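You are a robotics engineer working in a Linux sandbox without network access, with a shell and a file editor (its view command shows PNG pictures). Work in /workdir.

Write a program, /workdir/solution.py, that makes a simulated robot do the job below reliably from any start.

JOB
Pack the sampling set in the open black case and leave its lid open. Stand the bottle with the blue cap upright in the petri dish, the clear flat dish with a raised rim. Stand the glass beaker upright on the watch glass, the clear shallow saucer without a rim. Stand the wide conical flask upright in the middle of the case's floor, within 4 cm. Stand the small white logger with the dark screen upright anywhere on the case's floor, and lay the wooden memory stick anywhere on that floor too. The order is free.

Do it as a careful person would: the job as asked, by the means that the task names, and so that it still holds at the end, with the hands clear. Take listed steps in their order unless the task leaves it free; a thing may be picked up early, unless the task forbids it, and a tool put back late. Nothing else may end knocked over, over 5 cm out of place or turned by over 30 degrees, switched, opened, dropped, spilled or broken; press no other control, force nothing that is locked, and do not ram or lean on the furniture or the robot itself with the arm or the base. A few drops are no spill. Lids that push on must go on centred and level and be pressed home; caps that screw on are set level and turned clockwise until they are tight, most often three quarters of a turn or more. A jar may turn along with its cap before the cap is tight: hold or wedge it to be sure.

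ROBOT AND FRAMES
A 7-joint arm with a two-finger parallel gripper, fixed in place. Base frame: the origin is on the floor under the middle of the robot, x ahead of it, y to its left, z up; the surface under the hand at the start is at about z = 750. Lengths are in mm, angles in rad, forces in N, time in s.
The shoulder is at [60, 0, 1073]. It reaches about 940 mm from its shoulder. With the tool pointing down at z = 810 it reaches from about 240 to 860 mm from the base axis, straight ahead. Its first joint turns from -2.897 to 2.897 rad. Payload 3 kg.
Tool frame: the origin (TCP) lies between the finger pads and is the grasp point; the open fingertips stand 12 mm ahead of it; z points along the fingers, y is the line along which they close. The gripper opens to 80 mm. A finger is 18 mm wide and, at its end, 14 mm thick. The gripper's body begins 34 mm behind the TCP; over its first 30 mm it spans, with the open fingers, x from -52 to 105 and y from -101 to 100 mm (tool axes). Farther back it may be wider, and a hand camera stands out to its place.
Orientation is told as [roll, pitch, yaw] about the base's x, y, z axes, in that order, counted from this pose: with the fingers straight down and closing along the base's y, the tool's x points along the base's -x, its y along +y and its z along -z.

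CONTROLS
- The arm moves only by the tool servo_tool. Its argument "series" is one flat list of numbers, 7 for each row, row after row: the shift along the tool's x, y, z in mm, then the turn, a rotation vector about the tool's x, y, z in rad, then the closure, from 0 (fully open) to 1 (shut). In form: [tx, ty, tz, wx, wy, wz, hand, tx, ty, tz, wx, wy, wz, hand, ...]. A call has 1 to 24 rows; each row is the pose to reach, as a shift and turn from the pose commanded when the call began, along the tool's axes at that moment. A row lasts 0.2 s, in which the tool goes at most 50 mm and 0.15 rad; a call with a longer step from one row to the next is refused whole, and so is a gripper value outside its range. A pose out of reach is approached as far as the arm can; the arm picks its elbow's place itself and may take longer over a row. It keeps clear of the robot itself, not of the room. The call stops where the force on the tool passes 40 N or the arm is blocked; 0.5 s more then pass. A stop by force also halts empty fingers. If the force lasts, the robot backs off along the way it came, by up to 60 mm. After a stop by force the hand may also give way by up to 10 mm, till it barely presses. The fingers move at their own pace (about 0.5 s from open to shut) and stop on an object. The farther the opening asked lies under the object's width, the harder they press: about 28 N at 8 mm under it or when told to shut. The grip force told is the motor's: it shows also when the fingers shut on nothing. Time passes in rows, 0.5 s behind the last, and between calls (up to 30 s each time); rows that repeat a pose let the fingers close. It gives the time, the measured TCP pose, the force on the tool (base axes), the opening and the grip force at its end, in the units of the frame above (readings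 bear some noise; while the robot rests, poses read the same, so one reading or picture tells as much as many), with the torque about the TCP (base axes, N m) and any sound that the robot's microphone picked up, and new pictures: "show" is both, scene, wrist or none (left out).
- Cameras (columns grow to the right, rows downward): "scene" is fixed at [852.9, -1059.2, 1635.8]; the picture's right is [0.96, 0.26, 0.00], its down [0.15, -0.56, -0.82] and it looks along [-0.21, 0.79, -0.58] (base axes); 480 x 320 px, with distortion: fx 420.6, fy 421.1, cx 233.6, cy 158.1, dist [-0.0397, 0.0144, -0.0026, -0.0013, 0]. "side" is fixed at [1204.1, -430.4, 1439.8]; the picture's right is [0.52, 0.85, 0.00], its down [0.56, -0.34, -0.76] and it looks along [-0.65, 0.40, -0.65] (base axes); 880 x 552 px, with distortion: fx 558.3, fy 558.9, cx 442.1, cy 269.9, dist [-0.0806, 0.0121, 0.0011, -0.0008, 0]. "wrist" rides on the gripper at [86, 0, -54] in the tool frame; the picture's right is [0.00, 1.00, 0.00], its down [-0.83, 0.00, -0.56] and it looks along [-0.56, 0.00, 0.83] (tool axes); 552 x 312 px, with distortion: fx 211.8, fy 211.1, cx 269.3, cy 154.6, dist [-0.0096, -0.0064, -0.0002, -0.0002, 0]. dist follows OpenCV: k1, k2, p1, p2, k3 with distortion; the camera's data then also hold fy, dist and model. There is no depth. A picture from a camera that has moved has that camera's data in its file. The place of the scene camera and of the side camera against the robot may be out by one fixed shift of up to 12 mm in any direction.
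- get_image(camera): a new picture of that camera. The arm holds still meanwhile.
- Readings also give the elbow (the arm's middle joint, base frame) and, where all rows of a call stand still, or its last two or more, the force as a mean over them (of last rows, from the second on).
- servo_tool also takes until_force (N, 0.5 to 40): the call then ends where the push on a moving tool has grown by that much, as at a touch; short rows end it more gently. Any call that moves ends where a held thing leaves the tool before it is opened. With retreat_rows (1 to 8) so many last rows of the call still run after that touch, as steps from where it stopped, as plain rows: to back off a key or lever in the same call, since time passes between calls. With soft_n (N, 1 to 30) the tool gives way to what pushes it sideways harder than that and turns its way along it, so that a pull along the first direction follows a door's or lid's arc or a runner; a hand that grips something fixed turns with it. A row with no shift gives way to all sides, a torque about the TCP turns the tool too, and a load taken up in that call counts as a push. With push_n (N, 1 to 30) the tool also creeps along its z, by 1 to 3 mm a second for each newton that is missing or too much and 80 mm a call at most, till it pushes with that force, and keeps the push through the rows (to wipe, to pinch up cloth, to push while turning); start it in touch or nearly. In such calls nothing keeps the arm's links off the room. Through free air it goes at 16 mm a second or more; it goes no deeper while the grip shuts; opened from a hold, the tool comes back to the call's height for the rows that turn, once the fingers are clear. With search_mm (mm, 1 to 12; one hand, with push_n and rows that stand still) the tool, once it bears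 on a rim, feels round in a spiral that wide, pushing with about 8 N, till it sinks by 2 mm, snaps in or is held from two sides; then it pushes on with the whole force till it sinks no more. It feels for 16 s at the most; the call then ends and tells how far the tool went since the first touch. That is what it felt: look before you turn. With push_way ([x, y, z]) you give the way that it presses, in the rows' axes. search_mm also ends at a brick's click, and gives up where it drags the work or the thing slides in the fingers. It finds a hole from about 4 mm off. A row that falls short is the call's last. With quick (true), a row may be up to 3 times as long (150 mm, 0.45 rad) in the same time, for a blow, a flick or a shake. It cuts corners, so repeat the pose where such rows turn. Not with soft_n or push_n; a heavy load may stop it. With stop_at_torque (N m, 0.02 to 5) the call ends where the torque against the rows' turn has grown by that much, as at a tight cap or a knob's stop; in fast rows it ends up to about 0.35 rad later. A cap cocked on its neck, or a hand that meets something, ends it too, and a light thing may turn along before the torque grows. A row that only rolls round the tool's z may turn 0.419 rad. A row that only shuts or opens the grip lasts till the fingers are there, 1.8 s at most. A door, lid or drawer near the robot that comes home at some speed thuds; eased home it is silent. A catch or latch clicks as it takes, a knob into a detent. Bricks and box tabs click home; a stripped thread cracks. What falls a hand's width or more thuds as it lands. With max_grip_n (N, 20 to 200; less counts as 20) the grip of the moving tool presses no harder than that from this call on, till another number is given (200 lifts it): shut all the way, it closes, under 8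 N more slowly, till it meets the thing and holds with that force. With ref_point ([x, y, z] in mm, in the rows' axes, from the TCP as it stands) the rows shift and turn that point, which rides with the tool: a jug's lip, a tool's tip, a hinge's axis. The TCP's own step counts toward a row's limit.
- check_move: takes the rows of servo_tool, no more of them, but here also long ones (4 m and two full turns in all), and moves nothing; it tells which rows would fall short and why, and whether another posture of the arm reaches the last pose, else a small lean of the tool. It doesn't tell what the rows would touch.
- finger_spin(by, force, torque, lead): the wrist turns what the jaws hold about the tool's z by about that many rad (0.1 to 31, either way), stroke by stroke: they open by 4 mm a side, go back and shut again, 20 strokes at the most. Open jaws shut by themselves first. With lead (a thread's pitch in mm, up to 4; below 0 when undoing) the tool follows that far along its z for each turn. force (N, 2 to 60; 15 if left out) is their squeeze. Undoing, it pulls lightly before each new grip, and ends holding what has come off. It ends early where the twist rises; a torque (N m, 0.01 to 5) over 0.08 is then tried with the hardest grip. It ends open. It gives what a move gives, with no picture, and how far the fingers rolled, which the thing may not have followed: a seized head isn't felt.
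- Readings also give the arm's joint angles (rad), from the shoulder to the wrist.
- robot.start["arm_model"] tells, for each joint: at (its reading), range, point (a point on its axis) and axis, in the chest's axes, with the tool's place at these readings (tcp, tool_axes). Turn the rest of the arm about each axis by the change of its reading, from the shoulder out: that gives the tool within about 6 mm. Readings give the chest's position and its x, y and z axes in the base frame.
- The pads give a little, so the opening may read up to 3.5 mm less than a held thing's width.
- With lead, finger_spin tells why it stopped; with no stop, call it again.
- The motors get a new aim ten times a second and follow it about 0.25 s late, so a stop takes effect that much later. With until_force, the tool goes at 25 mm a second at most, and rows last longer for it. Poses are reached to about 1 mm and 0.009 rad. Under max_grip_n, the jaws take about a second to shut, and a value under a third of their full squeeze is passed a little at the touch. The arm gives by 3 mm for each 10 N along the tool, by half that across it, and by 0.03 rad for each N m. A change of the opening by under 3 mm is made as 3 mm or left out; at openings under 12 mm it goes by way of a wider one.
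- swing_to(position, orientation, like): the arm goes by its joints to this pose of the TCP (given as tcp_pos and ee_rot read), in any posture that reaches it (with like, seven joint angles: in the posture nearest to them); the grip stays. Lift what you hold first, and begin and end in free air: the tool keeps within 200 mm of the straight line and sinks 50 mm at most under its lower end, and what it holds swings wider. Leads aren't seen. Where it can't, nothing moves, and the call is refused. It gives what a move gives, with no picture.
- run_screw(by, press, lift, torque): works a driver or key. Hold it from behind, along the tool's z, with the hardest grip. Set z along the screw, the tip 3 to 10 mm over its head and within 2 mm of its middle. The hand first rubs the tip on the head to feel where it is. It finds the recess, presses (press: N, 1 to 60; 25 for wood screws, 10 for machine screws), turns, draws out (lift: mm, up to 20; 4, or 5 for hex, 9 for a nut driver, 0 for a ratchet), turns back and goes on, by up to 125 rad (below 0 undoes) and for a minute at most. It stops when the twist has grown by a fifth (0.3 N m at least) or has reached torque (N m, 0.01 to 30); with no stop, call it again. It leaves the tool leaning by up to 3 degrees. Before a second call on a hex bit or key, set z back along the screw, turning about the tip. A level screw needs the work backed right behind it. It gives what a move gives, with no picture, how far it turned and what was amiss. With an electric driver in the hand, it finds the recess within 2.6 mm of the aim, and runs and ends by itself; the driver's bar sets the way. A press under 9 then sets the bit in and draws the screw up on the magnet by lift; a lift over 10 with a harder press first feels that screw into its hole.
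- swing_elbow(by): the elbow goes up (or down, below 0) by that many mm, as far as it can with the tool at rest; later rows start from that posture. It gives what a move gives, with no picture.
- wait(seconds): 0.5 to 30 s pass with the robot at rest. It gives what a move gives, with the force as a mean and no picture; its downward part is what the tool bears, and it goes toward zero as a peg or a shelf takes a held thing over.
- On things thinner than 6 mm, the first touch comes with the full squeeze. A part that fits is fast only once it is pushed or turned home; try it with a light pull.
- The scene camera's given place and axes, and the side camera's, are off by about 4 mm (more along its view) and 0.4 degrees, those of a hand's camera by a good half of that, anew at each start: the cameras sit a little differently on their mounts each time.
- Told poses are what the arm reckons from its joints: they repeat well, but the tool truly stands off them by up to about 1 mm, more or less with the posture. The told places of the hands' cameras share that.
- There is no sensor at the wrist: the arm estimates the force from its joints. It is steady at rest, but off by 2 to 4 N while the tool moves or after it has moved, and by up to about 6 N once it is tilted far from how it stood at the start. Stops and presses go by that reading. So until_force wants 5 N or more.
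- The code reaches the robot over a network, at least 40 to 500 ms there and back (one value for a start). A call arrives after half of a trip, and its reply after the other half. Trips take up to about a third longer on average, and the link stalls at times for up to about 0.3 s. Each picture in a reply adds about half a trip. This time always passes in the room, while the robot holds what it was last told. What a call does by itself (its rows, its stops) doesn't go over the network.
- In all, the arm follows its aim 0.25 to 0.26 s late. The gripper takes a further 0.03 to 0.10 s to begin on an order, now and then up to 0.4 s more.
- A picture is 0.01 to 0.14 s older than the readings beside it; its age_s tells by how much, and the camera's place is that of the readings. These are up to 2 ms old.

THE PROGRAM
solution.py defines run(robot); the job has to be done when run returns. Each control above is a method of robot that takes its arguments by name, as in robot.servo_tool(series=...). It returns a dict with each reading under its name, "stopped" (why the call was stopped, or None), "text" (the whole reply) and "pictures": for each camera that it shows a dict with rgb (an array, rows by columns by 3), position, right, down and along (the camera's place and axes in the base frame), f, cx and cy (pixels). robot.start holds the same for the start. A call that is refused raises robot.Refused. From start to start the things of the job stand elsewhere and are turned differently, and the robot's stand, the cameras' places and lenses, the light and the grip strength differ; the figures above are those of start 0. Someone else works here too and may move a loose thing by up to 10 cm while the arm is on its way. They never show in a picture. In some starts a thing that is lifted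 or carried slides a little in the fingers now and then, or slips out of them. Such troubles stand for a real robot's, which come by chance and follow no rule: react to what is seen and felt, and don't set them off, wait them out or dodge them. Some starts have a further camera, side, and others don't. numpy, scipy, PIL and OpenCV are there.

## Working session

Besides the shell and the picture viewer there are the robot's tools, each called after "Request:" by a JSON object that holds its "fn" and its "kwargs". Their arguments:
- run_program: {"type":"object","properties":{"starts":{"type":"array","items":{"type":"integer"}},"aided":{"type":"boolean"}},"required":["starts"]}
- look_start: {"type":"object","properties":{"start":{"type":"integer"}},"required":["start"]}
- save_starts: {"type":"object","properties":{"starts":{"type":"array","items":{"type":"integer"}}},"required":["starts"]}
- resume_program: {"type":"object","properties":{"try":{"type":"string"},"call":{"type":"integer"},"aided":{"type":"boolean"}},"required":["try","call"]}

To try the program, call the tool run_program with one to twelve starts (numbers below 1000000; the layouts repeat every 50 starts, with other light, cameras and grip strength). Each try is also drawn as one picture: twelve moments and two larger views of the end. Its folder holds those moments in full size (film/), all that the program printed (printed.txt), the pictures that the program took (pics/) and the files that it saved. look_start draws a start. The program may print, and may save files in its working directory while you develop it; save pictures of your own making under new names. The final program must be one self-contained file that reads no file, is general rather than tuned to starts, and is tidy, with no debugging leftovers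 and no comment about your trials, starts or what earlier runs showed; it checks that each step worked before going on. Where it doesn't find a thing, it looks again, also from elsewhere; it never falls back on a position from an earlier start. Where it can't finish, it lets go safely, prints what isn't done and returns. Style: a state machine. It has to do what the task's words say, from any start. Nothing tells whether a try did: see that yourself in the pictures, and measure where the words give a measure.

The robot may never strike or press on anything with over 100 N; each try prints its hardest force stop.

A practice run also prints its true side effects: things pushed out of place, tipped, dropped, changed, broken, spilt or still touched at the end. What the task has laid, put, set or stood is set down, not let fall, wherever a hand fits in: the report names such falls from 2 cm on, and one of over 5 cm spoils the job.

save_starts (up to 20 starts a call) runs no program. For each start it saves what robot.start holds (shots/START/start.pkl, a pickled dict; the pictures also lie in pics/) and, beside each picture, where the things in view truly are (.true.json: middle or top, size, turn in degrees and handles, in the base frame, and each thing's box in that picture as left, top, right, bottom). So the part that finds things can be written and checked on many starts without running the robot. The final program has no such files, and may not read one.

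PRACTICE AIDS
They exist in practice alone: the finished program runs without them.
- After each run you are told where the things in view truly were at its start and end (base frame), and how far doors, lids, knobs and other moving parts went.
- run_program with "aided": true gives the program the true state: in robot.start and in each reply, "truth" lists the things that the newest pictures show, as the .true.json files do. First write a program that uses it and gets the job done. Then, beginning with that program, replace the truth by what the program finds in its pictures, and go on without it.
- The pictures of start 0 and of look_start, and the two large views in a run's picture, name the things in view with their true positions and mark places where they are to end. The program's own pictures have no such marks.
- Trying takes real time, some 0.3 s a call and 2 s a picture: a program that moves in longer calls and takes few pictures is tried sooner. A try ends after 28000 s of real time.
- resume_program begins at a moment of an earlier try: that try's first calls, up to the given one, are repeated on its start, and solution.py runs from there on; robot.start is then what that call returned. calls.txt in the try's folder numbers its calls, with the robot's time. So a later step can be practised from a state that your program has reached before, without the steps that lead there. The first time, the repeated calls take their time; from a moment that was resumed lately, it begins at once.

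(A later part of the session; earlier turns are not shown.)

```bash
cd /workdir && cat src/f_plan.py src/g_world.py
```

```text
# ---------------------------------------------------------------- planning moves

TRUNK = [Cone(-400, 130, 105, 105, pose(at=SHOULDER)), Block((-260, -190, 0), (190, 190, 745))]
HAND_CORNERS = np.vstack([balls(grid([0], [-76, 76], [-98, -60]), 30), PALM_BALLS[-3:-2]])
ARM_SLACK = 8.0
SAFE_LEVEL = BENCH_Z + 175
POSTURE_SEEDS = np.vstack([grid([0, 0.6, -0.6, 1.2, -1.2], [1]), grid([0, 0.7, -0.7], [-1])])
LONGEST_SWING = np.array([1.0, 0.9, 1.0, 0.9, 1.4, 1.2, 2.0])


def straight(*stances, count=5):
    """Evenly spaced stances along the lines through the given ones, without the first."""
    share = np.linspace(0, 1, count + 1)[1:, None]
    return np.concatenate([a[..., None, :] + share * (b - a)[..., None, :]
                           for a, b in zip(stances, stances[1:])], -2)


def crowding(gap, least):
    """The cost of coming that close to something; below the least gap it is endless."""
    return np.where(gap < least, np.inf, 10 / np.maximum(gap + 2, 1))


def best_of(costs, count):
    order = np.argsort(costs)[:count]
    return order[np.isfinite(costs[order])]


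class Space:
    """The room as it stands for a hand with some opening, and with a thing held by some stance."""

    def __init__(self, solids, opening, kind=None, held=None):
        self.solids, self.cover, self.upright = list(solids), hand_balls(opening), None
        if kind is not None:
            thing = inverse(stance_pose(held))
            self.cover = np.vstack([self.cover, balls(apply(thing, kind.cover[:, :3]), kind.cover[:, 3])])
            self.upright = thing[:3, 2]

    def tool_gap(self, tools):
        return clearance(apply(tools, self.cover[:, :3]), self.cover[:, 3], self.solids + TRUNK)

    def hand_gap(self, stances):
        return self.tool_gap(stance_pose(stances))

    def arm_gap(self, frames):
        """How far the arm stays from the room and from its own hand."""
        corners = apply(inverse(frames[..., 4, :, :]) @ frames[..., 7, :, :], HAND_CORNERS[:, :3])
        forearm = ARM_BALLS[4]
        apart = np.linalg.norm(corners[..., None, :] - forearm[:, :3], axis=-1) - HAND_CORNERS[:, 3:] - forearm[:, 3]
        return np.minimum(clearance(*arm_balls(frames), self.solids, 40 + ARM_SLACK) - ARM_SLACK, apart.min((-1, -2)) + 10)

    def gap(self, joints):
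        frames = link_frames(joints)
        return np.minimum(self.arm_gap(frames), self.tool_gap(frames[..., 7, :, :]))

    def arm_cost(self, joints):
        """The cost of postures, for nearness to the room, to the joints' limits and to a straight wrist."""
        slack = np.minimum(joints - JOINT_LOW, JOINT_HIGH - joints).min(-1)
        return (crowding(self.arm_gap(link_frames(joints)), 2) + 0.04 / (slack + 0.03)
                + 0.03 / (np.abs(joints[..., 5]) + 0.02) + 0.1 * np.abs(joints[..., 2]))

    def posture_cost(self, stances):
        """The cost of the most natural posture that reaches each stance; endless if there is none."""
        cost = np.full(len(stances), np.inf)
        goals = stance_pose(stances)
        near = np.linalg.norm(goals[:, :3, 3] - 207 * goals[:, :3, 2] - SHOULDER, axis=1) < 805
        for seed in POSTURE_SEEDS:
            todo = np.flatnonzero(near & np.isinf(cost))
            if len(todo):
                joints, reached = natural_joints(goals[todo], *seed)
                cost[todo[reached]] = self.arm_cost(joints[reached])
        return cost

    def follow(self, joints, paths):
        """The postures in which the arm ends these paths of stances, and the worst cost on the way."""
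        joints = np.array(np.broadcast_to(joints, (len(paths), 7)))
        cost = np.zeros(len(paths))
        for k in range(paths.shape[1]):
            alive = np.flatnonzero(np.isfinite(cost))
            if len(alive):
                after, reached = solve_joints(stance_pose(paths[alive, k]), joints[alive], 8)
                smooth = np.abs(after - joints[alive]).max(1) < 0.4
                joints[alive] = after
                cost[alive] = np.where(reached & smooth, np.maximum(cost[alive], self.arm_cost(after)), np.inf)
        return joints, cost

    def entries(self, paths, costs, tightest=0):
        """Postures from which the arm can follow the paths: each one's path, joints and cost."""
        index = np.tile(np.arange(len(paths)), len(POSTURE_SEEDS))
        joints, reached = natural_joints(stance_pose(paths[index, tightest]), *np.repeat(POSTURE_SEEDS, len(paths), 0).T)
        index, joints = index[reached], joints[reached]
        first, before = self.follow(joints, paths[index, tightest::-1])
        after = self.follow(joints, paths[index, tightest:])[1]
        cost = costs[index] + np.maximum(before, after)
        keep = best_of(cost, 40)
        return index[keep], first[keep], cost[keep]

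    def righted(self, tools):
        """The tool poses, turned as little as it takes to hold any load upright."""
        if self.upright is None:
            return tools
        lean = tools[:, :3, :3] @ self.upright
        axis = np.cross(lean, UP)
        axis *= (np.arccos(np.clip(lean[:, 2], -1, 1)) / (np.linalg.norm(axis, axis=1) + 1e-9))[:, None]
        return pose(from_rotvec(axis) @ tools[:, :3, :3], tools[:, :3, 3])

    def stations(self, joints, goals, count, spread, random):
        """Free postures strewn about the ways from the joints to the goals, any load upright."""
        share = np.clip(random.uniform(-0.25, 1.25, (count, 1)), 0, 1)
        seeds = joints + share * (goals[random.integers(len(goals), size=count)] - joints)
        size = spread * random.uniform(0.1, 1, (count, 1))
        seeds = np.clip(seeds + size * random.normal(0, 0.15, (count, 7)) * LONGEST_SWING, JOINT_LOW, JOINT_HIGH)
        tools = tool_pose(seeds)
        inward = (tools[:, :3, 3] - SHOULDER) * (1, 1, 0) * random.uniform(-0.1, 0.3, (count, 1))
        shift = random.normal(0, 50, (count, 3)) + random.uniform(0, 280, (count, 1)) * UP - inward
        ends = np.tile(np.vstack([joints, goals]), (3, 1))
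        rises = np.repeat([60, 110, 170], len(ends) // 3)[:, None] * UP
        tools = np.vstack([moved(tools, size * shift), moved(tool_pose(ends), rises)])
        found = solve_joints(self.righted(tools), np.vstack([seeds, ends]), 8)[0]
        for _ in range(3):
            found = solve_joints(self.righted(tool_pose(found)), found, 2)[0]
        tools = tool_pose(found)
        return found[(np.abs(self.righted(tools) - tools).max((1, 2)) < 0.03) & (self.gap(found) > 20)]

    def swing_cost(self, a, b, gap_a, gap_b):
        """The cost of going by the joints from postures a to b, whose own gaps are given."""
        share = np.linspace(0, 1, 17)[1:-1, None]
        frames = link_frames(a[:, None] + share * (b - a)[:, None])
        tools, ends = frames[..., 7, :, :], tool_pose(np.stack([a, b], 1))[..., :3, 3]
        gap = np.minimum(self.arm_gap(frames), self.tool_gap(tools))
        away = np.linalg.norm(tools[..., None, :3, 3] - ends[:, None], axis=-1)
        least = np.minimum(18, (np.stack([gap_a, gap_b], 1)[:, None] - 2 + 0.1 * away).min(-1))
        bad = (ends[..., 2].min(1) - tools[..., 2, 3].min(1) > 35) | (away.sum(-1).max(1) > away[:, 0].sum(-1) + 90)
        if self.upright is not None:
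            bad |= (tools[..., 2, :3] @ self.upright).min(1) < np.cos(0.17)
        return np.where(bad, np.inf, 3 * (crowding(gap, least) - crowding(40, 0)).mean(1))

    def skimming(self, nodes):
        """For each pair of postures, the cost of travelling low over the bench between them."""
        tools = tool_pose(nodes)
        low = SAFE_LEVEL - (apply(tools, self.cover[:, :3])[..., 2] - self.cover[:, 3]).min(1)
        depth = np.mean([np.maximum(share * low[:, None] + (1 - share) * low, 0) for share in (0.1, 0.3, 0.5, 0.7, 0.9)], 0)
        return depth * np.linalg.norm(tools[:, None, :2, 3] - tools[:, :2, 3], axis=-1) / 4000

    def route(self, joints, goals, costs):
        """The postures through which the arm swings to the most worthwhile goal, and its index; or None."""
        random = np.random.default_rng(0)
        for count, spread in ((130, 1.0), (260, 1.6), (500, 2.0), (900, 1.4)) if len(goals) else ():
            likely = goals[best_of(costs + 0.4 * np.abs((goals - joints) / LONGEST_SWING).max(1), int(8 * spread))]
            way = self.search(np.vstack([joints, goals, self.stations(joints, likely, count, spread, random)]), costs)
            if way:
                return way
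        return None

    def search(self, nodes, costs):
        """The cheapest way from the first node to one of those behind it that have costs, trying few swings."""
        gaps, goals = self.gap(nodes), np.arange(len(costs)) + 1
        apart = np.abs((nodes[:, None] - nodes) / LONGEST_SWING)
        hoped = np.where(apart.max(-1) < 1, 0.12 + 0.25 * np.linalg.norm(apart, axis=-1) ** 1.5, np.inf)
        hoped += self.skimming(nodes)
        tried, found = np.isinf(hoped) | np.eye(len(nodes), dtype=bool), None
        for batch in (15, 30, 60, 120, 200, 300, 400, 500, 600, 700, 800):
            before = dijkstra(hoped, indices=0)
            after = (dijkstra(hoped, indices=goals) + costs[:, None]).min(0)
            if np.isinf(after[0]) or (found and found[0] < after[0] + 0.1 + batch / 250):
                break
            through = np.where(tried, np.inf, before[:, None] + hoped + after)
            i, j = np.unravel_index(best_of(through.ravel(), batch), through.shape)
            if len(i):
                hoped[i, j] = hoped[j, i] = hoped[i, j] + self.swing_cost(nodes[i], nodes[j], gaps[i], gaps[j])
                tried[i, j] = tried[j, i] = True
            length, previous = dijkstra(np.where(tried, hoped, np.inf), indices=0, return_predecessors=True)
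            for goal in best_of(length[goals] + costs, 1):
                way = [goals[goal]]
                while previous[way[0]] > 0:
                    way.insert(0, previous[way[0]])
                found = length[goals[goal]] + costs[goal], nodes[way], goal
        return found and found[1:]


# ---------------------------------------------------------------- what is known of the room, and how to pack it

FLOOR_LEVEL = BENCH_Z + FLOOR_Z
APPROACH, LIFT = 65.0, 25.0


class World:
    """The frames of the furniture, the spots (x, y, z, yaw) of the things, and what else is in the way."""

    def __init__(self):
        self.workstation = self.case = None
        self.spots, self.packed, self.returning = {}, set(), set()
        self.box, self.unseen = [], [Block((-2000, -2000, BENCH_Z), (2000, 2000, SAFE_LEVEL))]

    def furniture(self):
        return ([BENCH] + placed(WORKSTATION, self.workstation)
                + placed(CASE_WALLS + [CASE_FLOOR, LID, LID_CATCH], self.case))

    def solids(self, without=(), floors=True):
        found = [s for s in self.furniture() if floors or s.frame[2, 3] + s.half[2] > FLOOR_LEVEL + 1]
        for kind, spot in self.spots.items():
            if kind not in without:
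                found += self.box if kind is BOX else placed(kind.solids, spot_frame(spot))
        return found + self.unseen

    def blinds(self):
        """The solids that may hide things from a camera."""
        return placed([COMPUTER, MONITOR], self.workstation) + placed(CASE_WALLS + [LID], self.case) + self.box

    def ground(self, chart, dishes=True):
        """The level on which a thing would stand in each cell."""
        cells, level = chart.points(BENCH_Z + 10), np.full(chart.shape, BENCH_Z)
        tops = [(KEYBOARD.placed(self.workstation), 24), (COMPUTER.placed(self.workstation), COMPUTER_TOP),
                (CASE_BODY.placed(self.case), FLOOR_Z)]
        tops += [(dish.solids[0].placed(spot_frame(self.spots[dish])), FLOOR_Z + SEAT[dish])
                 for dish in SEAT if dishes and dish in self.spots]
        for solid, top in tops:
            level[solid.distance(cells) < 3] = BENCH_Z + top
        return level

    def in_case(self, points):
        return apply(inverse(self.case), points)

    def has_berth(self, kind):
        return kind not in DISH_FOR or DISH_FOR[kind] in self.spots

    def in_place(self, kind):
        """Whether the thing is known to stand where the job wants it."""
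        if kind not in self.spots or not self.has_berth(kind):
            return False
        spot = self.spots[kind]
        if kind in DISH_FOR:
            return np.linalg.norm(spot[:2] - self.spots[DISH_FOR[kind]][:2]) < 10
        x, y, z = self.in_case(spot[None, :3])[0]
        return abs(z - FLOOR_Z) < 2 and (np.hypot(x, y) < 38 if kind is FLASK else abs(x) < 130 and abs(y) < 110)

    def berths(self, kind):
        """Places on which the thing may be stood, and the cost of each."""
        if kind in self.returning:
            return self.spots[kind][None, :3], np.zeros(1)
        if kind in DISH_FOR:
            local = np.vstack([ring(off, SEAT[DISH_FOR[kind]], 2 * off + 1) for off in (0, 3, 6)])
            return self.spots[DISH_FOR[kind]][:3] + local, (local[:, :2] ** 2).sum(1) / 6
        if kind is FLASK:
            local = np.vstack([ring(off, FLOOR_Z, off // 2 + 1) for off in (0, 8, 16, 23, 29, 34)])
            return apply(self.case, local), (local[:, :2] ** 2).sum(1) / 800
        local = grid(np.arange(-112, 113, 16), np.arange(-96, 97, 16), [FLOOR_Z])
        return apply(self.case, local), np.zeros(len(local))

    def kept_free(self, kind):
        """The room that the things still to come will need."""
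        solids = []
        for other in (BOTTLE, BEAKER, FLASK):
            if other is not kind and other not in self.packed and self.has_berth(other):
                points, cost = self.berths(other)
                if other is FLASK:
                    around = self.solids(without=[FLASK, kind], floors=False)
                    cost = cost + crowding(clearance(points[:, None] + FLASK.cover[:, :3], FLASK.cover[:, 3], around), -50)
                solids.append(Cone(0, other.height, 44, 40, pose(at=points[np.argmin(cost)])))
        return solids


def pick_ways(world, kind, grip):
    """Paths from the air into the grip and up again with the thing, and their costs."""
    stances = stance_at(world.spots[kind], grip.stances)
    paths = np.concatenate([backed_off(stances[:, None], np.linspace(APPROACH, 0, 5)[:, None]),
                            straight(stances, shifted(stances, LIFT * UP), count=2)], 1)
    space = Space(world.solids(without=[kind]), grip.opening)
    beside = Space([s for s in space.solids if s.frame[2, 3] + s.half[2] > world.spots[kind][2] + 1], grip.opening)
    cost = grip.cost + crowding(beside.hand_gap(paths).min(1), 1) + np.where(space.hand_gap(stances) < 0, np.inf, 0)
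    if kind is BEAKER:
        cost += np.where(np.abs(np.sin(grip.stances[:, 3])) > 0.75, np.inf, 0)
    return paths, cost


def place_ways(world, kind, held, opening):
    """Paths that lower a thing held by that stance onto a berth and back off, their costs and the thing's spots."""
    points, cost = world.berths(kind)
    pairs = grid(np.arange(len(points)), ALL_YAWS - held[3] + yaw_of(world.case))
    index = pairs[:, 0].astype(int)
    spots, cost = np.column_stack([points[index], pairs[:, 1]]), cost[index]
    without = [kind, DISH_FOR.get(kind)]
    beside, space = world.solids(without, floors=False), Space(world.solids(without), opening)
    others, leeway = (beside, 5) if kind in DISH_FOR else (beside + world.kept_free(kind), 0)
    cost = cost + crowding(clearance(apply(spot_frame(spots), kind.cover[:, :3]), kind.cover[:, 3], others) + leeway, 1)
    stances = stance_at(spots, held)
    keep = best_of(cost, 900)
    cost[keep] += crowding(Space(beside, opening).hand_gap(stances[keep]), 2)
    keep = keep[best_of(cost[keep], 300)]
    keep = keep[best_of(cost[keep] + space.posture_cost(stances[keep]), 40)]
    spots, stances, cost = spots[keep], stances[keep], cost[keep]
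    aside = np.zeros((len(spots), 3))
    if kind in DISH_FOR:
        aside = np.vstack([aside - 14 * world.case[:3, 1], aside])
        spots, stances, cost = np.vstack([spots, spots]), np.vstack([stances, stances]), np.append(cost, cost + 2)
    down = straight(shifted(stances, 90 * UP + aside * 4 / 3), shifted(stances, 54 * UP + aside * 2 / 3),
                    shifted(stances, 18 * UP), stances, count=2)
    paths = np.concatenate([down, straight(stances, backed_off(stances, APPROACH), count=4)], 1)
    gap = Space(beside, opening, kind, held).hand_gap(down)
    cost += np.where((gap.min(1) < np.minimum(2, gap[:, -1] - 1)) | (space.hand_gap(paths).min(1) < 0), np.inf, 0)
    keep = best_of(cost, 40)
    return paths[keep], cost[keep], spots[keep]


GRIP_STEP, SET_STEP = 4, 5

# A grip, its stance in the thing's frame, the swings that lead to it, and the stances of a short shift if it is one.
Move = namedtuple("Move", "grip held swings shift")


def plan_placing(world, kind, held, grip, joints):
    """The swings that carry a held thing over its berth, the path from there and the thing's spot; or None."""
    paths, costs, spots = place_ways(world, kind, held, grip.opening)
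    space = Space(world.solids(without=[kind]), grip.width, kind, held)
    index, postures, costs = space.entries(paths, costs, SET_STEP)
    route = space.route(joints, postures, costs)
    return route and (route[0], paths[index[route[1]]], spots[index[route[1]]])


def plan_picking(world, kind, joints, opening):
    """The move that fetches the thing by the best grip by which it can then be packed; or None."""
    space, options, ranked = Space(world.solids(without=[kind]), opening), [], []
    for grip in kind.grips:
        paths, cost = pick_ways(world, kind, grip)
        keep = best_of(cost, 24)
        total = cost[keep] + space.posture_cost(paths[keep, GRIP_STEP])
        if np.isfinite(total).any():
            keep = keep[best_of(total, 14)]
            options.append((total.min(), grip, grip.stances[keep], paths[keep], cost[keep]))
    for least, grip, stances, paths, cost in sorted(options, key=lambda o: o[0]):
        if len(ranked) >= 4 and least + 1.2 > min(r[0] for r in ranked):
            break
        ways, placing, _ = place_ways(world, kind, stances[0], grip.opening)
        placing = space.entries(ways[:8], placing[:8], SET_STEP)[2]
        index, postures, cost = space.entries(paths, cost, GRIP_STEP)
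        if len(placing) and len(cost):
            ranked.append((cost.min() + placing.min(), grip, stances[index], paths[index], postures, cost))
    for _, grip, stances, paths, postures, cost in sorted(ranked, key=lambda r: r[0])[:6]:
        route = Space(world.solids(), max(opening, grip.opening)).route(joints, postures, cost)
        if route:
            swings, k = route
            if plan_placing(world, kind, stances[k], grip, space.follow(postures[k], paths[k, None])[0][0]):
                return Move(grip, stances[k], swings, None)
    return None


def plan_look(world, joints, mount, target, eye):
    """The swings that aim the hand's camera at the target from near the eye; or None."""
    space = Space(world.solids(), FULL_OPENING)
    offsets = np.random.default_rng(0).normal(0, 40, (25, 3)) * np.append(0, np.linspace(0.3, 1.6, 24))[:, None]
    eyes, costs = eye + offsets, np.linalg.norm(offsets, axis=1) / 67
    for solid in world.blinds():
        costs = costs + np.where(solid.hides(target, eyes), np.inf, 0)
    keep = best_of(costs, 25)
    along = target - eyes[keep]
    bearing, dip = np.arctan2(along[:, 1], along[:, 0]), np.arctan2(np.hypot(along[:, 0], along[:, 1]), along[:, 2])
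    rolls = ALL_YAWS[::2]
    cameras = pose((turn(2, bearing) @ turn(1, dip))[:, None] @ turn(2, rolls), eyes[keep, None]).reshape(-1, 4, 4)
    tools = cameras @ inverse(mount)
    costs = np.repeat(costs[keep], len(rolls)) + crowding(space.tool_gap(tools), 22) + 0.5 * (1 + tools[:, 2, 2])
    keep = best_of(costs, 300)
    postures, reached = natural_joints(tools[keep])
    costs = np.where(reached & (space.gap(postures) > 15), costs[keep] + space.arm_cost(postures), np.inf)
    keep = best_of(costs + 0.3 * np.abs((postures - joints) / LONGEST_SWING).max(1), 30)
    route = space.route(joints, postures[keep], costs[keep])
    return route and route[0]
```

```bash
cd /workdir && cat src/g_zroom.py src/h_robot.py src/i_scout.py
```

```text
# ---------------------------------------------------------------- making room

MOST_SHIFT, MOST_TURN = 47.0, np.radians(26)


def plan_shift(world, kind, tracks, costs, joints, opening, pitch=0.0):
    """The move that takes a thing a short way along one of the tracks of spots, and levels its pitch; or None."""
    options, beside = [], world.solids(without=[kind, *SEAT], floors=False)
    for grip in kind.grips:
        picks, cost = pick_ways(world, kind, grip)
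        i, j = grid(best_of(cost, 10), np.arange(len(tracks))).astype(int).T
        stances = stance_at(tracks[j], grip.stances[i, None])
        stances[..., 4] -= pitch * np.cos(grip.stances[i, 3:4])
        paths = np.concatenate([picks[i], straight(picks[i, -1], *np.swapaxes(stances, 0, 1), count=3),
                                straight(stances[:, -1], backed_off(stances[:, -1], APPROACH), count=2)], 1)
        gap = Space(beside, grip.width, kind, grip.stances[0]).hand_gap(paths[:, GRIP_STEP:-2])
        space = Space(world.solids(without=[kind]), grip.opening)
        blocked = (gap.min(1) < np.minimum(3, gap[:, 0] - 3)) | (space.hand_gap(paths).min(1) < 1)
        cost = np.where(blocked, np.inf, cost[i] + costs[j])
        keep = best_of(cost, 30)
        index, postures, cost = space.entries(paths[keep], cost[keep], GRIP_STEP)
        if len(cost):
            options.append((cost.min(), grip, grip.stances[i[keep[index]]], stances[keep[index]], postures, cost))
    for _, grip, helds, stances, postures, cost in sorted(options, key=lambda o: o[0])[:4]:
        route = Space(world.solids(), max(opening, grip.opening)).route(joints, postures, cost)
        if route:
            return Move(grip, helds[route[1]], route[0], stances[route[1]])
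    return None


def plan_freeing(world, kind, joints, opening):
    """The move that stands a hemmed-in vessel a little aside on the bench, from where it can be packed; or None."""
    spots = shifted(world.spots[kind], np.vstack([ring(way, 0, 16) for way in (50, 80, 110, 140)]))
    x, y, z = apply(inverse(world.workstation), spots[:, :3]).T
    gap = clearance(spots[:, None, :3] + kind.cover[:, :3], kind.cover[:, 3], world.solids([kind], floors=False), 90.0)
    cost = np.where((np.abs(x - 130) < 165) & (np.abs(y + 540) < 270) & (z < 1) & (gap > 25), 60 / gap.clip(1), np.inf)
    for spot in spots[best_of(cost, 10)]:
        tracks = np.array([[shifted(spot, LIFT * UP), spot]])
        move, after = plan_shift(world, kind, tracks, np.zeros(1), joints, opening), copy(world)
        after.spots = {**world.spots, kind: spot}
        if move and plan_picking(after, kind, joints, opening):
            return move
    return None


class Footprint:
    """The black box seen from above: its spot, its pitch, and its blocks as they stand level about that spot."""

    def __init__(self, blocks):
        middle = blocks[0].frame @ pose(at=(0, 0, -12))
        if middle[2, 1] > 0.5:
            middle = middle @ pose(turn(2, np.pi))
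        self.on_side, self.pitch = abs(middle[2, 2]) < 0.5, -np.arcsin(middle[2, 0])
        self.half = np.array([76, 27 if self.on_side else 43.5])
        self.spot = shifted(spot_of(middle), -(43.5 if self.on_side else 26) * UP)
        lid = pose(turn(0, -QUARTER * self.on_side)) @ pose(at=(0, 0, 12))
        self.blocks = [BOX_LID.placed(lid), BOX_BODY.placed(lid @ BODY_IN_LID)]

    def gaps(self, points, spots):
        """For the box at each of the spots, the level distances from it to the points."""
        local = apply(inverse(spot_frame(spots)), points) * (1, 1, 0)
        return np.min([block.distance(local) for block in self.blocks], 0)


def flask_berths(world):
    """The flask's berths that keep clear of the dishes."""
    points = world.berths(FLASK)[0]
    return points[np.all([np.linalg.norm(points - world.spots[dish][:3], axis=1) > FLASK.radius + dish.radius + 3
                          for dish in SEAT], 0)]


def box_in_the_way(world):
    """Whether the box covers a dish or leaves no room for the flask."""
    if not all(kind in world.spots for kind in (BOX, *SEAT)):
        return False
    box = Footprint(world.box)
    dishes = box.gaps([world.spots[dish][:3] for dish in SEAT], box.spot)
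    return dishes.min() < 33 or box.gaps(flask_berths(world), box.spot).max() < FLASK.radius + 3.5


def plan_box_shift(world, home, joints, opening):
    """The move that takes a box on its side off a dish, which it may nudge, yet keeps it near its home; or None."""
    box, (x, y, _) = Footprint(world.box), world.in_case([home[:3]])[0]
    yaws = box.spot[3] + wrapped(yaw_of(world.case) + np.radians(np.arange(0, 360, 2.5)) - box.spot[3])
    spots = grid(x + np.arange(-70, 71, 1.5), y + np.arange(-70, 71, 1.5), [FLOOR_Z], yaws[np.abs(wrapped(yaws - home[3])) < MOST_TURN])
    spots[:, :3] = apply(world.case, spots[:, :3])
    corners = apply(inverse(world.case) @ spot_frame(spots), grid(*[(-h, h) for h in box.half], [0]))
    walls = ((139, 119) - np.abs(corners[..., :2])).min((1, 2))
    spots, walls, middles = spots[walls > 1.5], walls[walls > 1.5], [block.frame[:3, 3] for block in box.blocks]
    way = np.linalg.norm(apply(spot_frame(spots), middles) - apply(spot_frame(home), middles), axis=-1).max(1)
    dishes, radii = np.array([world.spots[dish][:3] for dish in SEAT]), np.array([dish.radius for dish in SEAT])
    x, y, z = world.in_case(dishes).T
    cornered = np.column_stack([np.sign(x) * np.minimum(np.abs(x) + 8, 138 - radii), np.minimum(y + 8, 75), z])
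    spare = np.minimum((box.gaps(apply(world.case, cornered), spots) - radii).min(1) + 4,
                       box.gaps(flask_berths(world), spots).max(1) - FLASK.radius - 1)
    cost = way / 10 + 4 * np.abs(wrapped(spots[:, 3] - home[3])) - 1.6 * np.sqrt(spare.clip(0, 11))
    keep = best_of(np.where((way < MOST_SHIFT) & (spare > 0), cost, np.inf), 4)
    clear = spots[((box.gaps(dishes, spots) - radii).min(1) > 4) & (walls > 7)]
    if not len(keep) or not len(clear):
        return None
    landings = clear[np.linalg.norm((spots[keep, None] - clear) * (1, 1, 1, 100), axis=-1).argmin(1)]
    tracks = np.stack([shifted(landings, LIFT * UP), shifted(landings, 4 * UP), shifted(spots[keep], 4 * UP), spots[keep]], 1)
    return plan_shift(world, BOX, tracks, cost[keep], joints, opening, box.pitch)


def plan_box_push(world, home, joints):
    """The swings and the stances by which shut fingers push a flat box off the middle of the case; or None."""
    box, berths = Footprint(world.box), flask_berths(world)
    berth, frame = berths[np.argmax(box.gaps(berths, box.spot))], spot_frame(box.spot)
    local = apply(inverse(frame), [berth])[0, :2]
    face = np.argmax(np.abs(local) - box.half)
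    out, touch = np.sign(local[face]) * frame[:3, face], local.clip(25 - box.half, box.half - 25)
    touch[face] = np.sign(local[face]) * box.half[face]
    depth = min(FLASK.radius + 16 - box.gaps([berth], box.spot)[0], 26, 38 - np.linalg.norm(box.spot[:3] - home[:3]))
    stances = grid(*apply(frame, [(*touch, 0)])[0, :2, None], FLOOR_LEVEL + np.array([22, 32]), box.spot[3] + ALL_YAWS,
                   tilts(0, 12, 24, 36))
    ladder = shifted(stances[:, None], np.arange(6, 30, 2)[:, None] * out)
    stances = ladder[np.arange(len(ladder)), np.argmax(Space(world.box, 0).hand_gap(ladder) > 0, 1)]
    before = shifted(stances, 14 * out)
    paths = np.stack([backed_off(before, APPROACH), backed_off(before, APPROACH / 2), before, shifted(stances, -depth * out)], 1)
    space = Space(world.solids(without=[BOX]), 0)
    gap = np.minimum(space.hand_gap(paths).min(1), Space(world.box, 0).hand_gap(paths[:, :3]).min(1))
    cost = crowding(gap, 5) + 2 * np.abs(stances[:, 4]) + space.posture_cost(before)
    paths, cost = paths[best_of(cost, 20)], cost[best_of(cost, 20)]
    index, postures, cost = space.entries(paths, cost, 2)
    route = Space(world.solids(), 0).route(joints, postures, cost)
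    return route and (route[0], paths[index[route[1]]])


# ---------------------------------------------------------------- driving the robot

class Arm:
    """The robot's controls, with the last readings and the pose and opening last asked for."""

    def __init__(self, robot):
        self.robot, self.reading = robot, robot.start
        self.aim, self.asked = self.tool, FULL_OPENING
        self.mount = camera_mount(robot.start["pictures"]["wrist"], self.joints, self.tool, self.opening)

    @property
    def joints(self):
        return np.array(self.reading["joint angles"])

    @property
    def opening(self):
        return self.reading["opening"]

    @property
    def tool(self):
        return pose(Rotation.from_euler("xyz", self.reading["ee_rot"]).as_matrix() @ TOOL_DOWN, self.reading["tcp_pos"])

    @property
    def stance(self):
        return stance_of(self.aim)

    def note(self, reply, aim):
        """Take in a move's reply; true if the tool got where it was sent."""
        self.reading = reply
        arrived = not reply["stopped"] and np.linalg.norm(self.tool[:3, 3] - aim[:3, 3]) < 5
        self.aim = aim if arrived else self.tool
        return arrived

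    def swing(self, postures):
        """Go by the joints through the postures; false if that was cut short."""
        for joints in postures:
            goal = tool_pose(joints)
            angles = Rotation.from_matrix(goal[:3, :3] @ TOOL_DOWN).as_euler("xyz")
            try:
                arrived = self.note(self.robot.swing_to(position=goal[:3, 3].tolist(), orientation=angles.tolist(),
                                                        like=joints.tolist()), goal)
            except self.robot.Refused:
                arrived = self.slide(*[(tool, 25) for tool in tool_pose(segment(self.joints, joints, 9)[1:])])
            if not arrived or np.abs(self.joints - joints).max() > 0.5:
                return False
        return True

    def slide(self, *legs, **options):
        """Go straight through legs of (stance or pose, mm a row); false if that was cut short."""
        poses = [self.aim]
        for goal, pace in legs:
            goal = stance_pose(goal) if goal.ndim == 1 else goal
            way = inverse(poses[-1]) @ goal
            count = int(max(np.linalg.norm(way[:3, 3]) / pace, np.linalg.norm(rotvec(way[:3, :3])) / 0.08) + 0.999)
            first = poses[-1]
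            poses += [between(first, goal, (k + 1) / count) for k in range(count)]
        poses = poses[1:] or poses
        for chunk in range(0, len(poses), 24):
            steps = inverse(self.aim) @ np.array(poses[chunk:chunk + 24])
            closure = np.full(len(steps), 1 - self.asked / FULL_OPENING)
            series = np.column_stack([steps[:, :3, 3], rotvec(steps[:, :3, :3]), closure])
            if not self.note(self.robot.servo_tool(series=series.ravel().tolist(), **options), self.aim @ steps[-1]):
                return False
        return True

    def jaws(self, opening):
        if opening != self.asked:
            self.asked = opening
            self.slide()

    def views_in(self, reply):
        return [View(picture, self.joints, self.opening, self.tool @ self.mount if camera == "wrist" else None)
                for camera, picture in reply["pictures"].items()]

    def view(self):
        return self.views_in(self.robot.get_image(camera="wrist"))[0]


# ---------------------------------------------------------------- looking for things

# Stops of the hand's camera: what it aims at and from where, in the frame of the workstation, the case or a thing.
BENCH_STOPS = [((x, y, 0), (x, y, z)) for x, y, z in (
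    (0, -400, 440), (80, -700, 440), (230, -720, 400), (-20, -550, 330), (250, -350, 400),
    (0, -300, 350), (50, -800, 350), (330, -620, 400), (-130, -350, 400))]
COMPUTER_STOPS = [((x, 70, 110), eye) for x, eye in (
    (170, (100, -60, 340)), (170, (260, -60, 340)), (80, (40, -20, 300)), (260, (220, -20, 290)), (170, (170, 20, 330)))]
CASE_STOPS = [((0, 20, 10), eye) for eye in (
    (-150, -40, 330), (0, -170, 330), (150, -40, 330), (0, -10, 340), (-130, -130, 290), (130, -130, 290))]
CLOSE_STOPS = [((0, 0, 40), eye) for eye in (
    (-70, 70, 300), (-70, -70, 300), (20, 0, 330), (-160, 0, 270), (30, 130, 320), (30, -130, 320), (-40, 0, 430))]
SPOUT_STOPS = [((0, 0, 100), (0, 0, z)) for z in (260, 320, 400)]


def slide_in_hand(kind, frame, tool, view):
    """The way by which a held thing has slid from that frame; nothing unless the picture shows it clearly."""
    matcher, across = kind.looks.matcher(), tool[:3, 1]
    guesses = [moved(frame, aside * np.cross(across, UP) - down * UP) for aside, down in grid(range(-12, 13, 6), range(0, 37, 6))]
    fits = [fit(guess, [view], matcher, SHIFT, (9, 6, 3)) for guess in guesses]
    slides = np.array([found[:3, 3] - frame[:3, 3] for found, _ in fits])
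    agreed = np.array([agreed for _, agreed in fits]) * (np.abs(slides @ across) < 6) * (slides[:, 2] < 5)
    far = np.linalg.norm(slides - np.outer(slides @ across, across), axis=1) > 6
    unmoved = np.max(agreed[~far], initial=fit(frame, [view], matcher, SHIFT, (4, 3))[1])
    best = np.argmax(agreed)
    return (slides[best] - slides[best] @ across * across) * (agreed[best] > max(unmoved + 0.1, 0.3))


class Scout:
    """Finds the things, taking the hand's camera to where it needs pictures from."""

    def __init__(self, arm, world):
        self.arm, self.world = arm, world
        self.evidence, self.spout_known = {}, False

    def find_furniture(self):
        """Find the workstation and the case, rising and looking to both sides as far as that needs it."""
        views, high = self.arm.views_in(self.arm.robot.start), self.arm.stance
        high[2] = max(high[2], 1170)
        for yaws in ((), (0.9, -0.9), (0.0, 1.5, -1.5)):
            for high[3] in yaws:
                self.arm.slide((moved(self.arm.aim, (high[2] - self.arm.aim[2, 3]) * UP), 30), (high, 30))
                views.append(self.arm.view())
            self.world.workstation, first = find_workstation(views)
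            self.world.case, second = find_case(views, self.world.workstation)
            if min(first, second) > 0.33:
                return True
        return min(first, second) > 0.2

    def refit_furniture(self, views):
        world = self.world
        for name, hulls, blocks in (("case", CASE_HULLS, [CASE_BODY, LID]), ("workstation", WORKSTATION_HULLS, [COMPUTER, KEYBOARD])):
            others = world.blinds()[:2] if name == "case" else placed([CASE_BODY, LID], world.case)
            frame, agreed = fit(getattr(world, name), views, dark_outline(hulls, blocks, others + world.box), LEVEL, (8, 5, 3))
            if agreed > 0.3:
                setattr(world, name, frame)

    def tour(self, frame, stops, least):
        """Look from the stops in turn; from the least number on, yield the pictures taken so far."""
        views = []
        for stop in stops:
            swings = plan_look(self.world, self.arm.joints, self.arm.mount, *apply(frame, stop))
            if swings is not None and self.arm.swing(swings):
                views.append(self.arm.view())
                if len(views) >= least:
                    yield views
        if 0 < len(views) < least:
            yield views

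    def seek(self, kind, views, middle, reach, level=None, least=None, blinds=()):
        """Search the pictures for the thing, within reach of the middle and on that level if one is given."""
        world, chart = self.world, Chart(middle, reach, 1.5 if kind in SEAT else 2)
        ground = world.ground(chart, dishes=kind not in SEAT)
        allowed = np.ones(chart.shape, bool) if level is None else ground == level
        for other, spot in world.spots.items():
            if other is not kind and ((other in SEAT) == (kind in SEAT) or other is FLASK):
                allowed &= np.linalg.norm(chart.xy - spot[:2], axis=-1) > other.radius + kind.radius - 6
        frame, agreed = kind.looks.search(views, chart, ground, allowed, [*world.blinds(), *blinds])
        if agreed < (least or kind.looks.least):
            return False
        self.evidence[kind], world.spots[kind] = list(views), spot_of(frame)
        self.spout_known &= kind is not BEAKER
        return True

    def seek_missing(self, kinds, *where):
        """Seek those of the kinds that aren't known yet; true once all are."""
        return all([kind in self.world.spots or self.seek(kind, *where) for kind in kinds])

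    def find_vessels(self):
        for views in self.tour(self.world.workstation, BENCH_STOPS, 2):
            self.refit_furniture(views)
            middle = apply(self.world.workstation, [(150, -530, 0)])[0]
            if self.seek_missing([BOTTLE, BEAKER, FLASK], views[-3:], middle, 520, BENCH_Z):
                break

    def find_small_things(self):
        middle = apply(self.world.workstation, [(170, 110, 0)])[0]
        for views in self.tour(self.world.workstation, COMPUTER_STOPS, 2):
            where = views[-3:], middle, 230, BENCH_Z + COMPUTER_TOP
            if self.seek_missing([LOGGER, STICK], *where):
                self.seek(WHITE_STICK, *where)
                break

    def find_in_case(self):
        """Find the dishes, and the black box if it is in the case."""
        world = self.world
        for views in self.tour(world.case, CASE_STOPS, 4):
            self.refit_furniture(views)
            for kind in (BOX, PETRI, WATCH_GLASS):
                world.spots.pop(kind, None)
            world.box, agreed = find_box(views, world.case)
            if world.box:
                world.spots[BOX] = Footprint(world.box).spot
            where = views[-4:], world.case[:2, 3], 180, FLOOR_LEVEL
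            self.seek(WATCH_GLASS, *where, least=0.7)
            if self.seek_missing([PETRI, WATCH_GLASS], *where) and abs(agreed - BOX_LEAST) > 0.05:
                break

    def find_again(self, kind, near):
        """Look from above for a thing that should be near that point; true if it is found."""
        frame = flat_pose(*near[:3], np.arctan2(near[1], near[0]))
        return any(self.seek(kind, views[-3:], near, 170) for views in self.tour(frame, CLOSE_STOPS, 2))

    def find_anywhere(self, kind):
        """Look for a thing on the bench, on the computer and in the case; true if it is found."""
        world = self.world
        for frame, stops, reach in ((world.case, CASE_STOPS, 260), (world.workstation, BENCH_STOPS, 300),
                                    (world.workstation, COMPUTER_STOPS, 300)):
            for views in self.tour(frame, stops, 2):
                middle = np.mean([view.on_level(view.centre, BENCH_Z)[0] for view in views[-2:]], 0)
                if self.seek(kind, views[-3:], middle, reach) and self.find_again(kind, world.spots.pop(kind)):
                    return True
        return False

    def finds_elsewhere(self, dish, views, blinds=()):
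        """Whether the pictures show the dish clearly better at another spot in the case, which is then noted."""
        world, before = self.world, self.world.spots[dish]
        agreed = dish.looks.refit(spot_frame(before), views, [*world.blinds(), *blinds])[1]
        self.seek(dish, views, world.case[:2, 3], 180, FLOOR_LEVEL, max(0.45, agreed + 0.15), blinds)
        return np.linalg.norm(world.spots[dish][:2] - before[:2]) > 3

    def shows(self, kind, view, least, leeway):
        """Whether the picture shows the thing at its spot."""
        known = spot_frame(self.world.spots[kind])
        frame, agreed = kind.looks.refit(known, [view], self.world.blinds())
        return agreed > least and np.linalg.norm(frame[:3, 3] - known[:3, 3]) < leeway

    def confirm(self, kind, view, least, leeway):
        """Whether the picture shows the thing at its spot, which is then fitted anew to all pictures that do."""
        if not self.shows(kind, view, least, leeway):
            return False
        self.evidence[kind].append(view)
        frame = kind.looks.refit(spot_frame(self.world.spots[kind]), self.evidence[kind], self.world.blinds())[0]
        self.world.spots[kind] = spot_of(frame)
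        return True

    def find_spout(self):
        """Look down on the beaker to see how it is turned; false if it is gone."""
        spots = self.world.spots
        views = next(self.tour(spot_frame(spots[BEAKER]), SPOUT_STOPS, 1), [])
        if not all(self.confirm(BEAKER, view, 0.3, 4) for view in views):
            return False
        spots[BEAKER][3], self.spout_known = spout_yaw(spot_frame(spots[BEAKER]), self.evidence[BEAKER]), True
        return True
```

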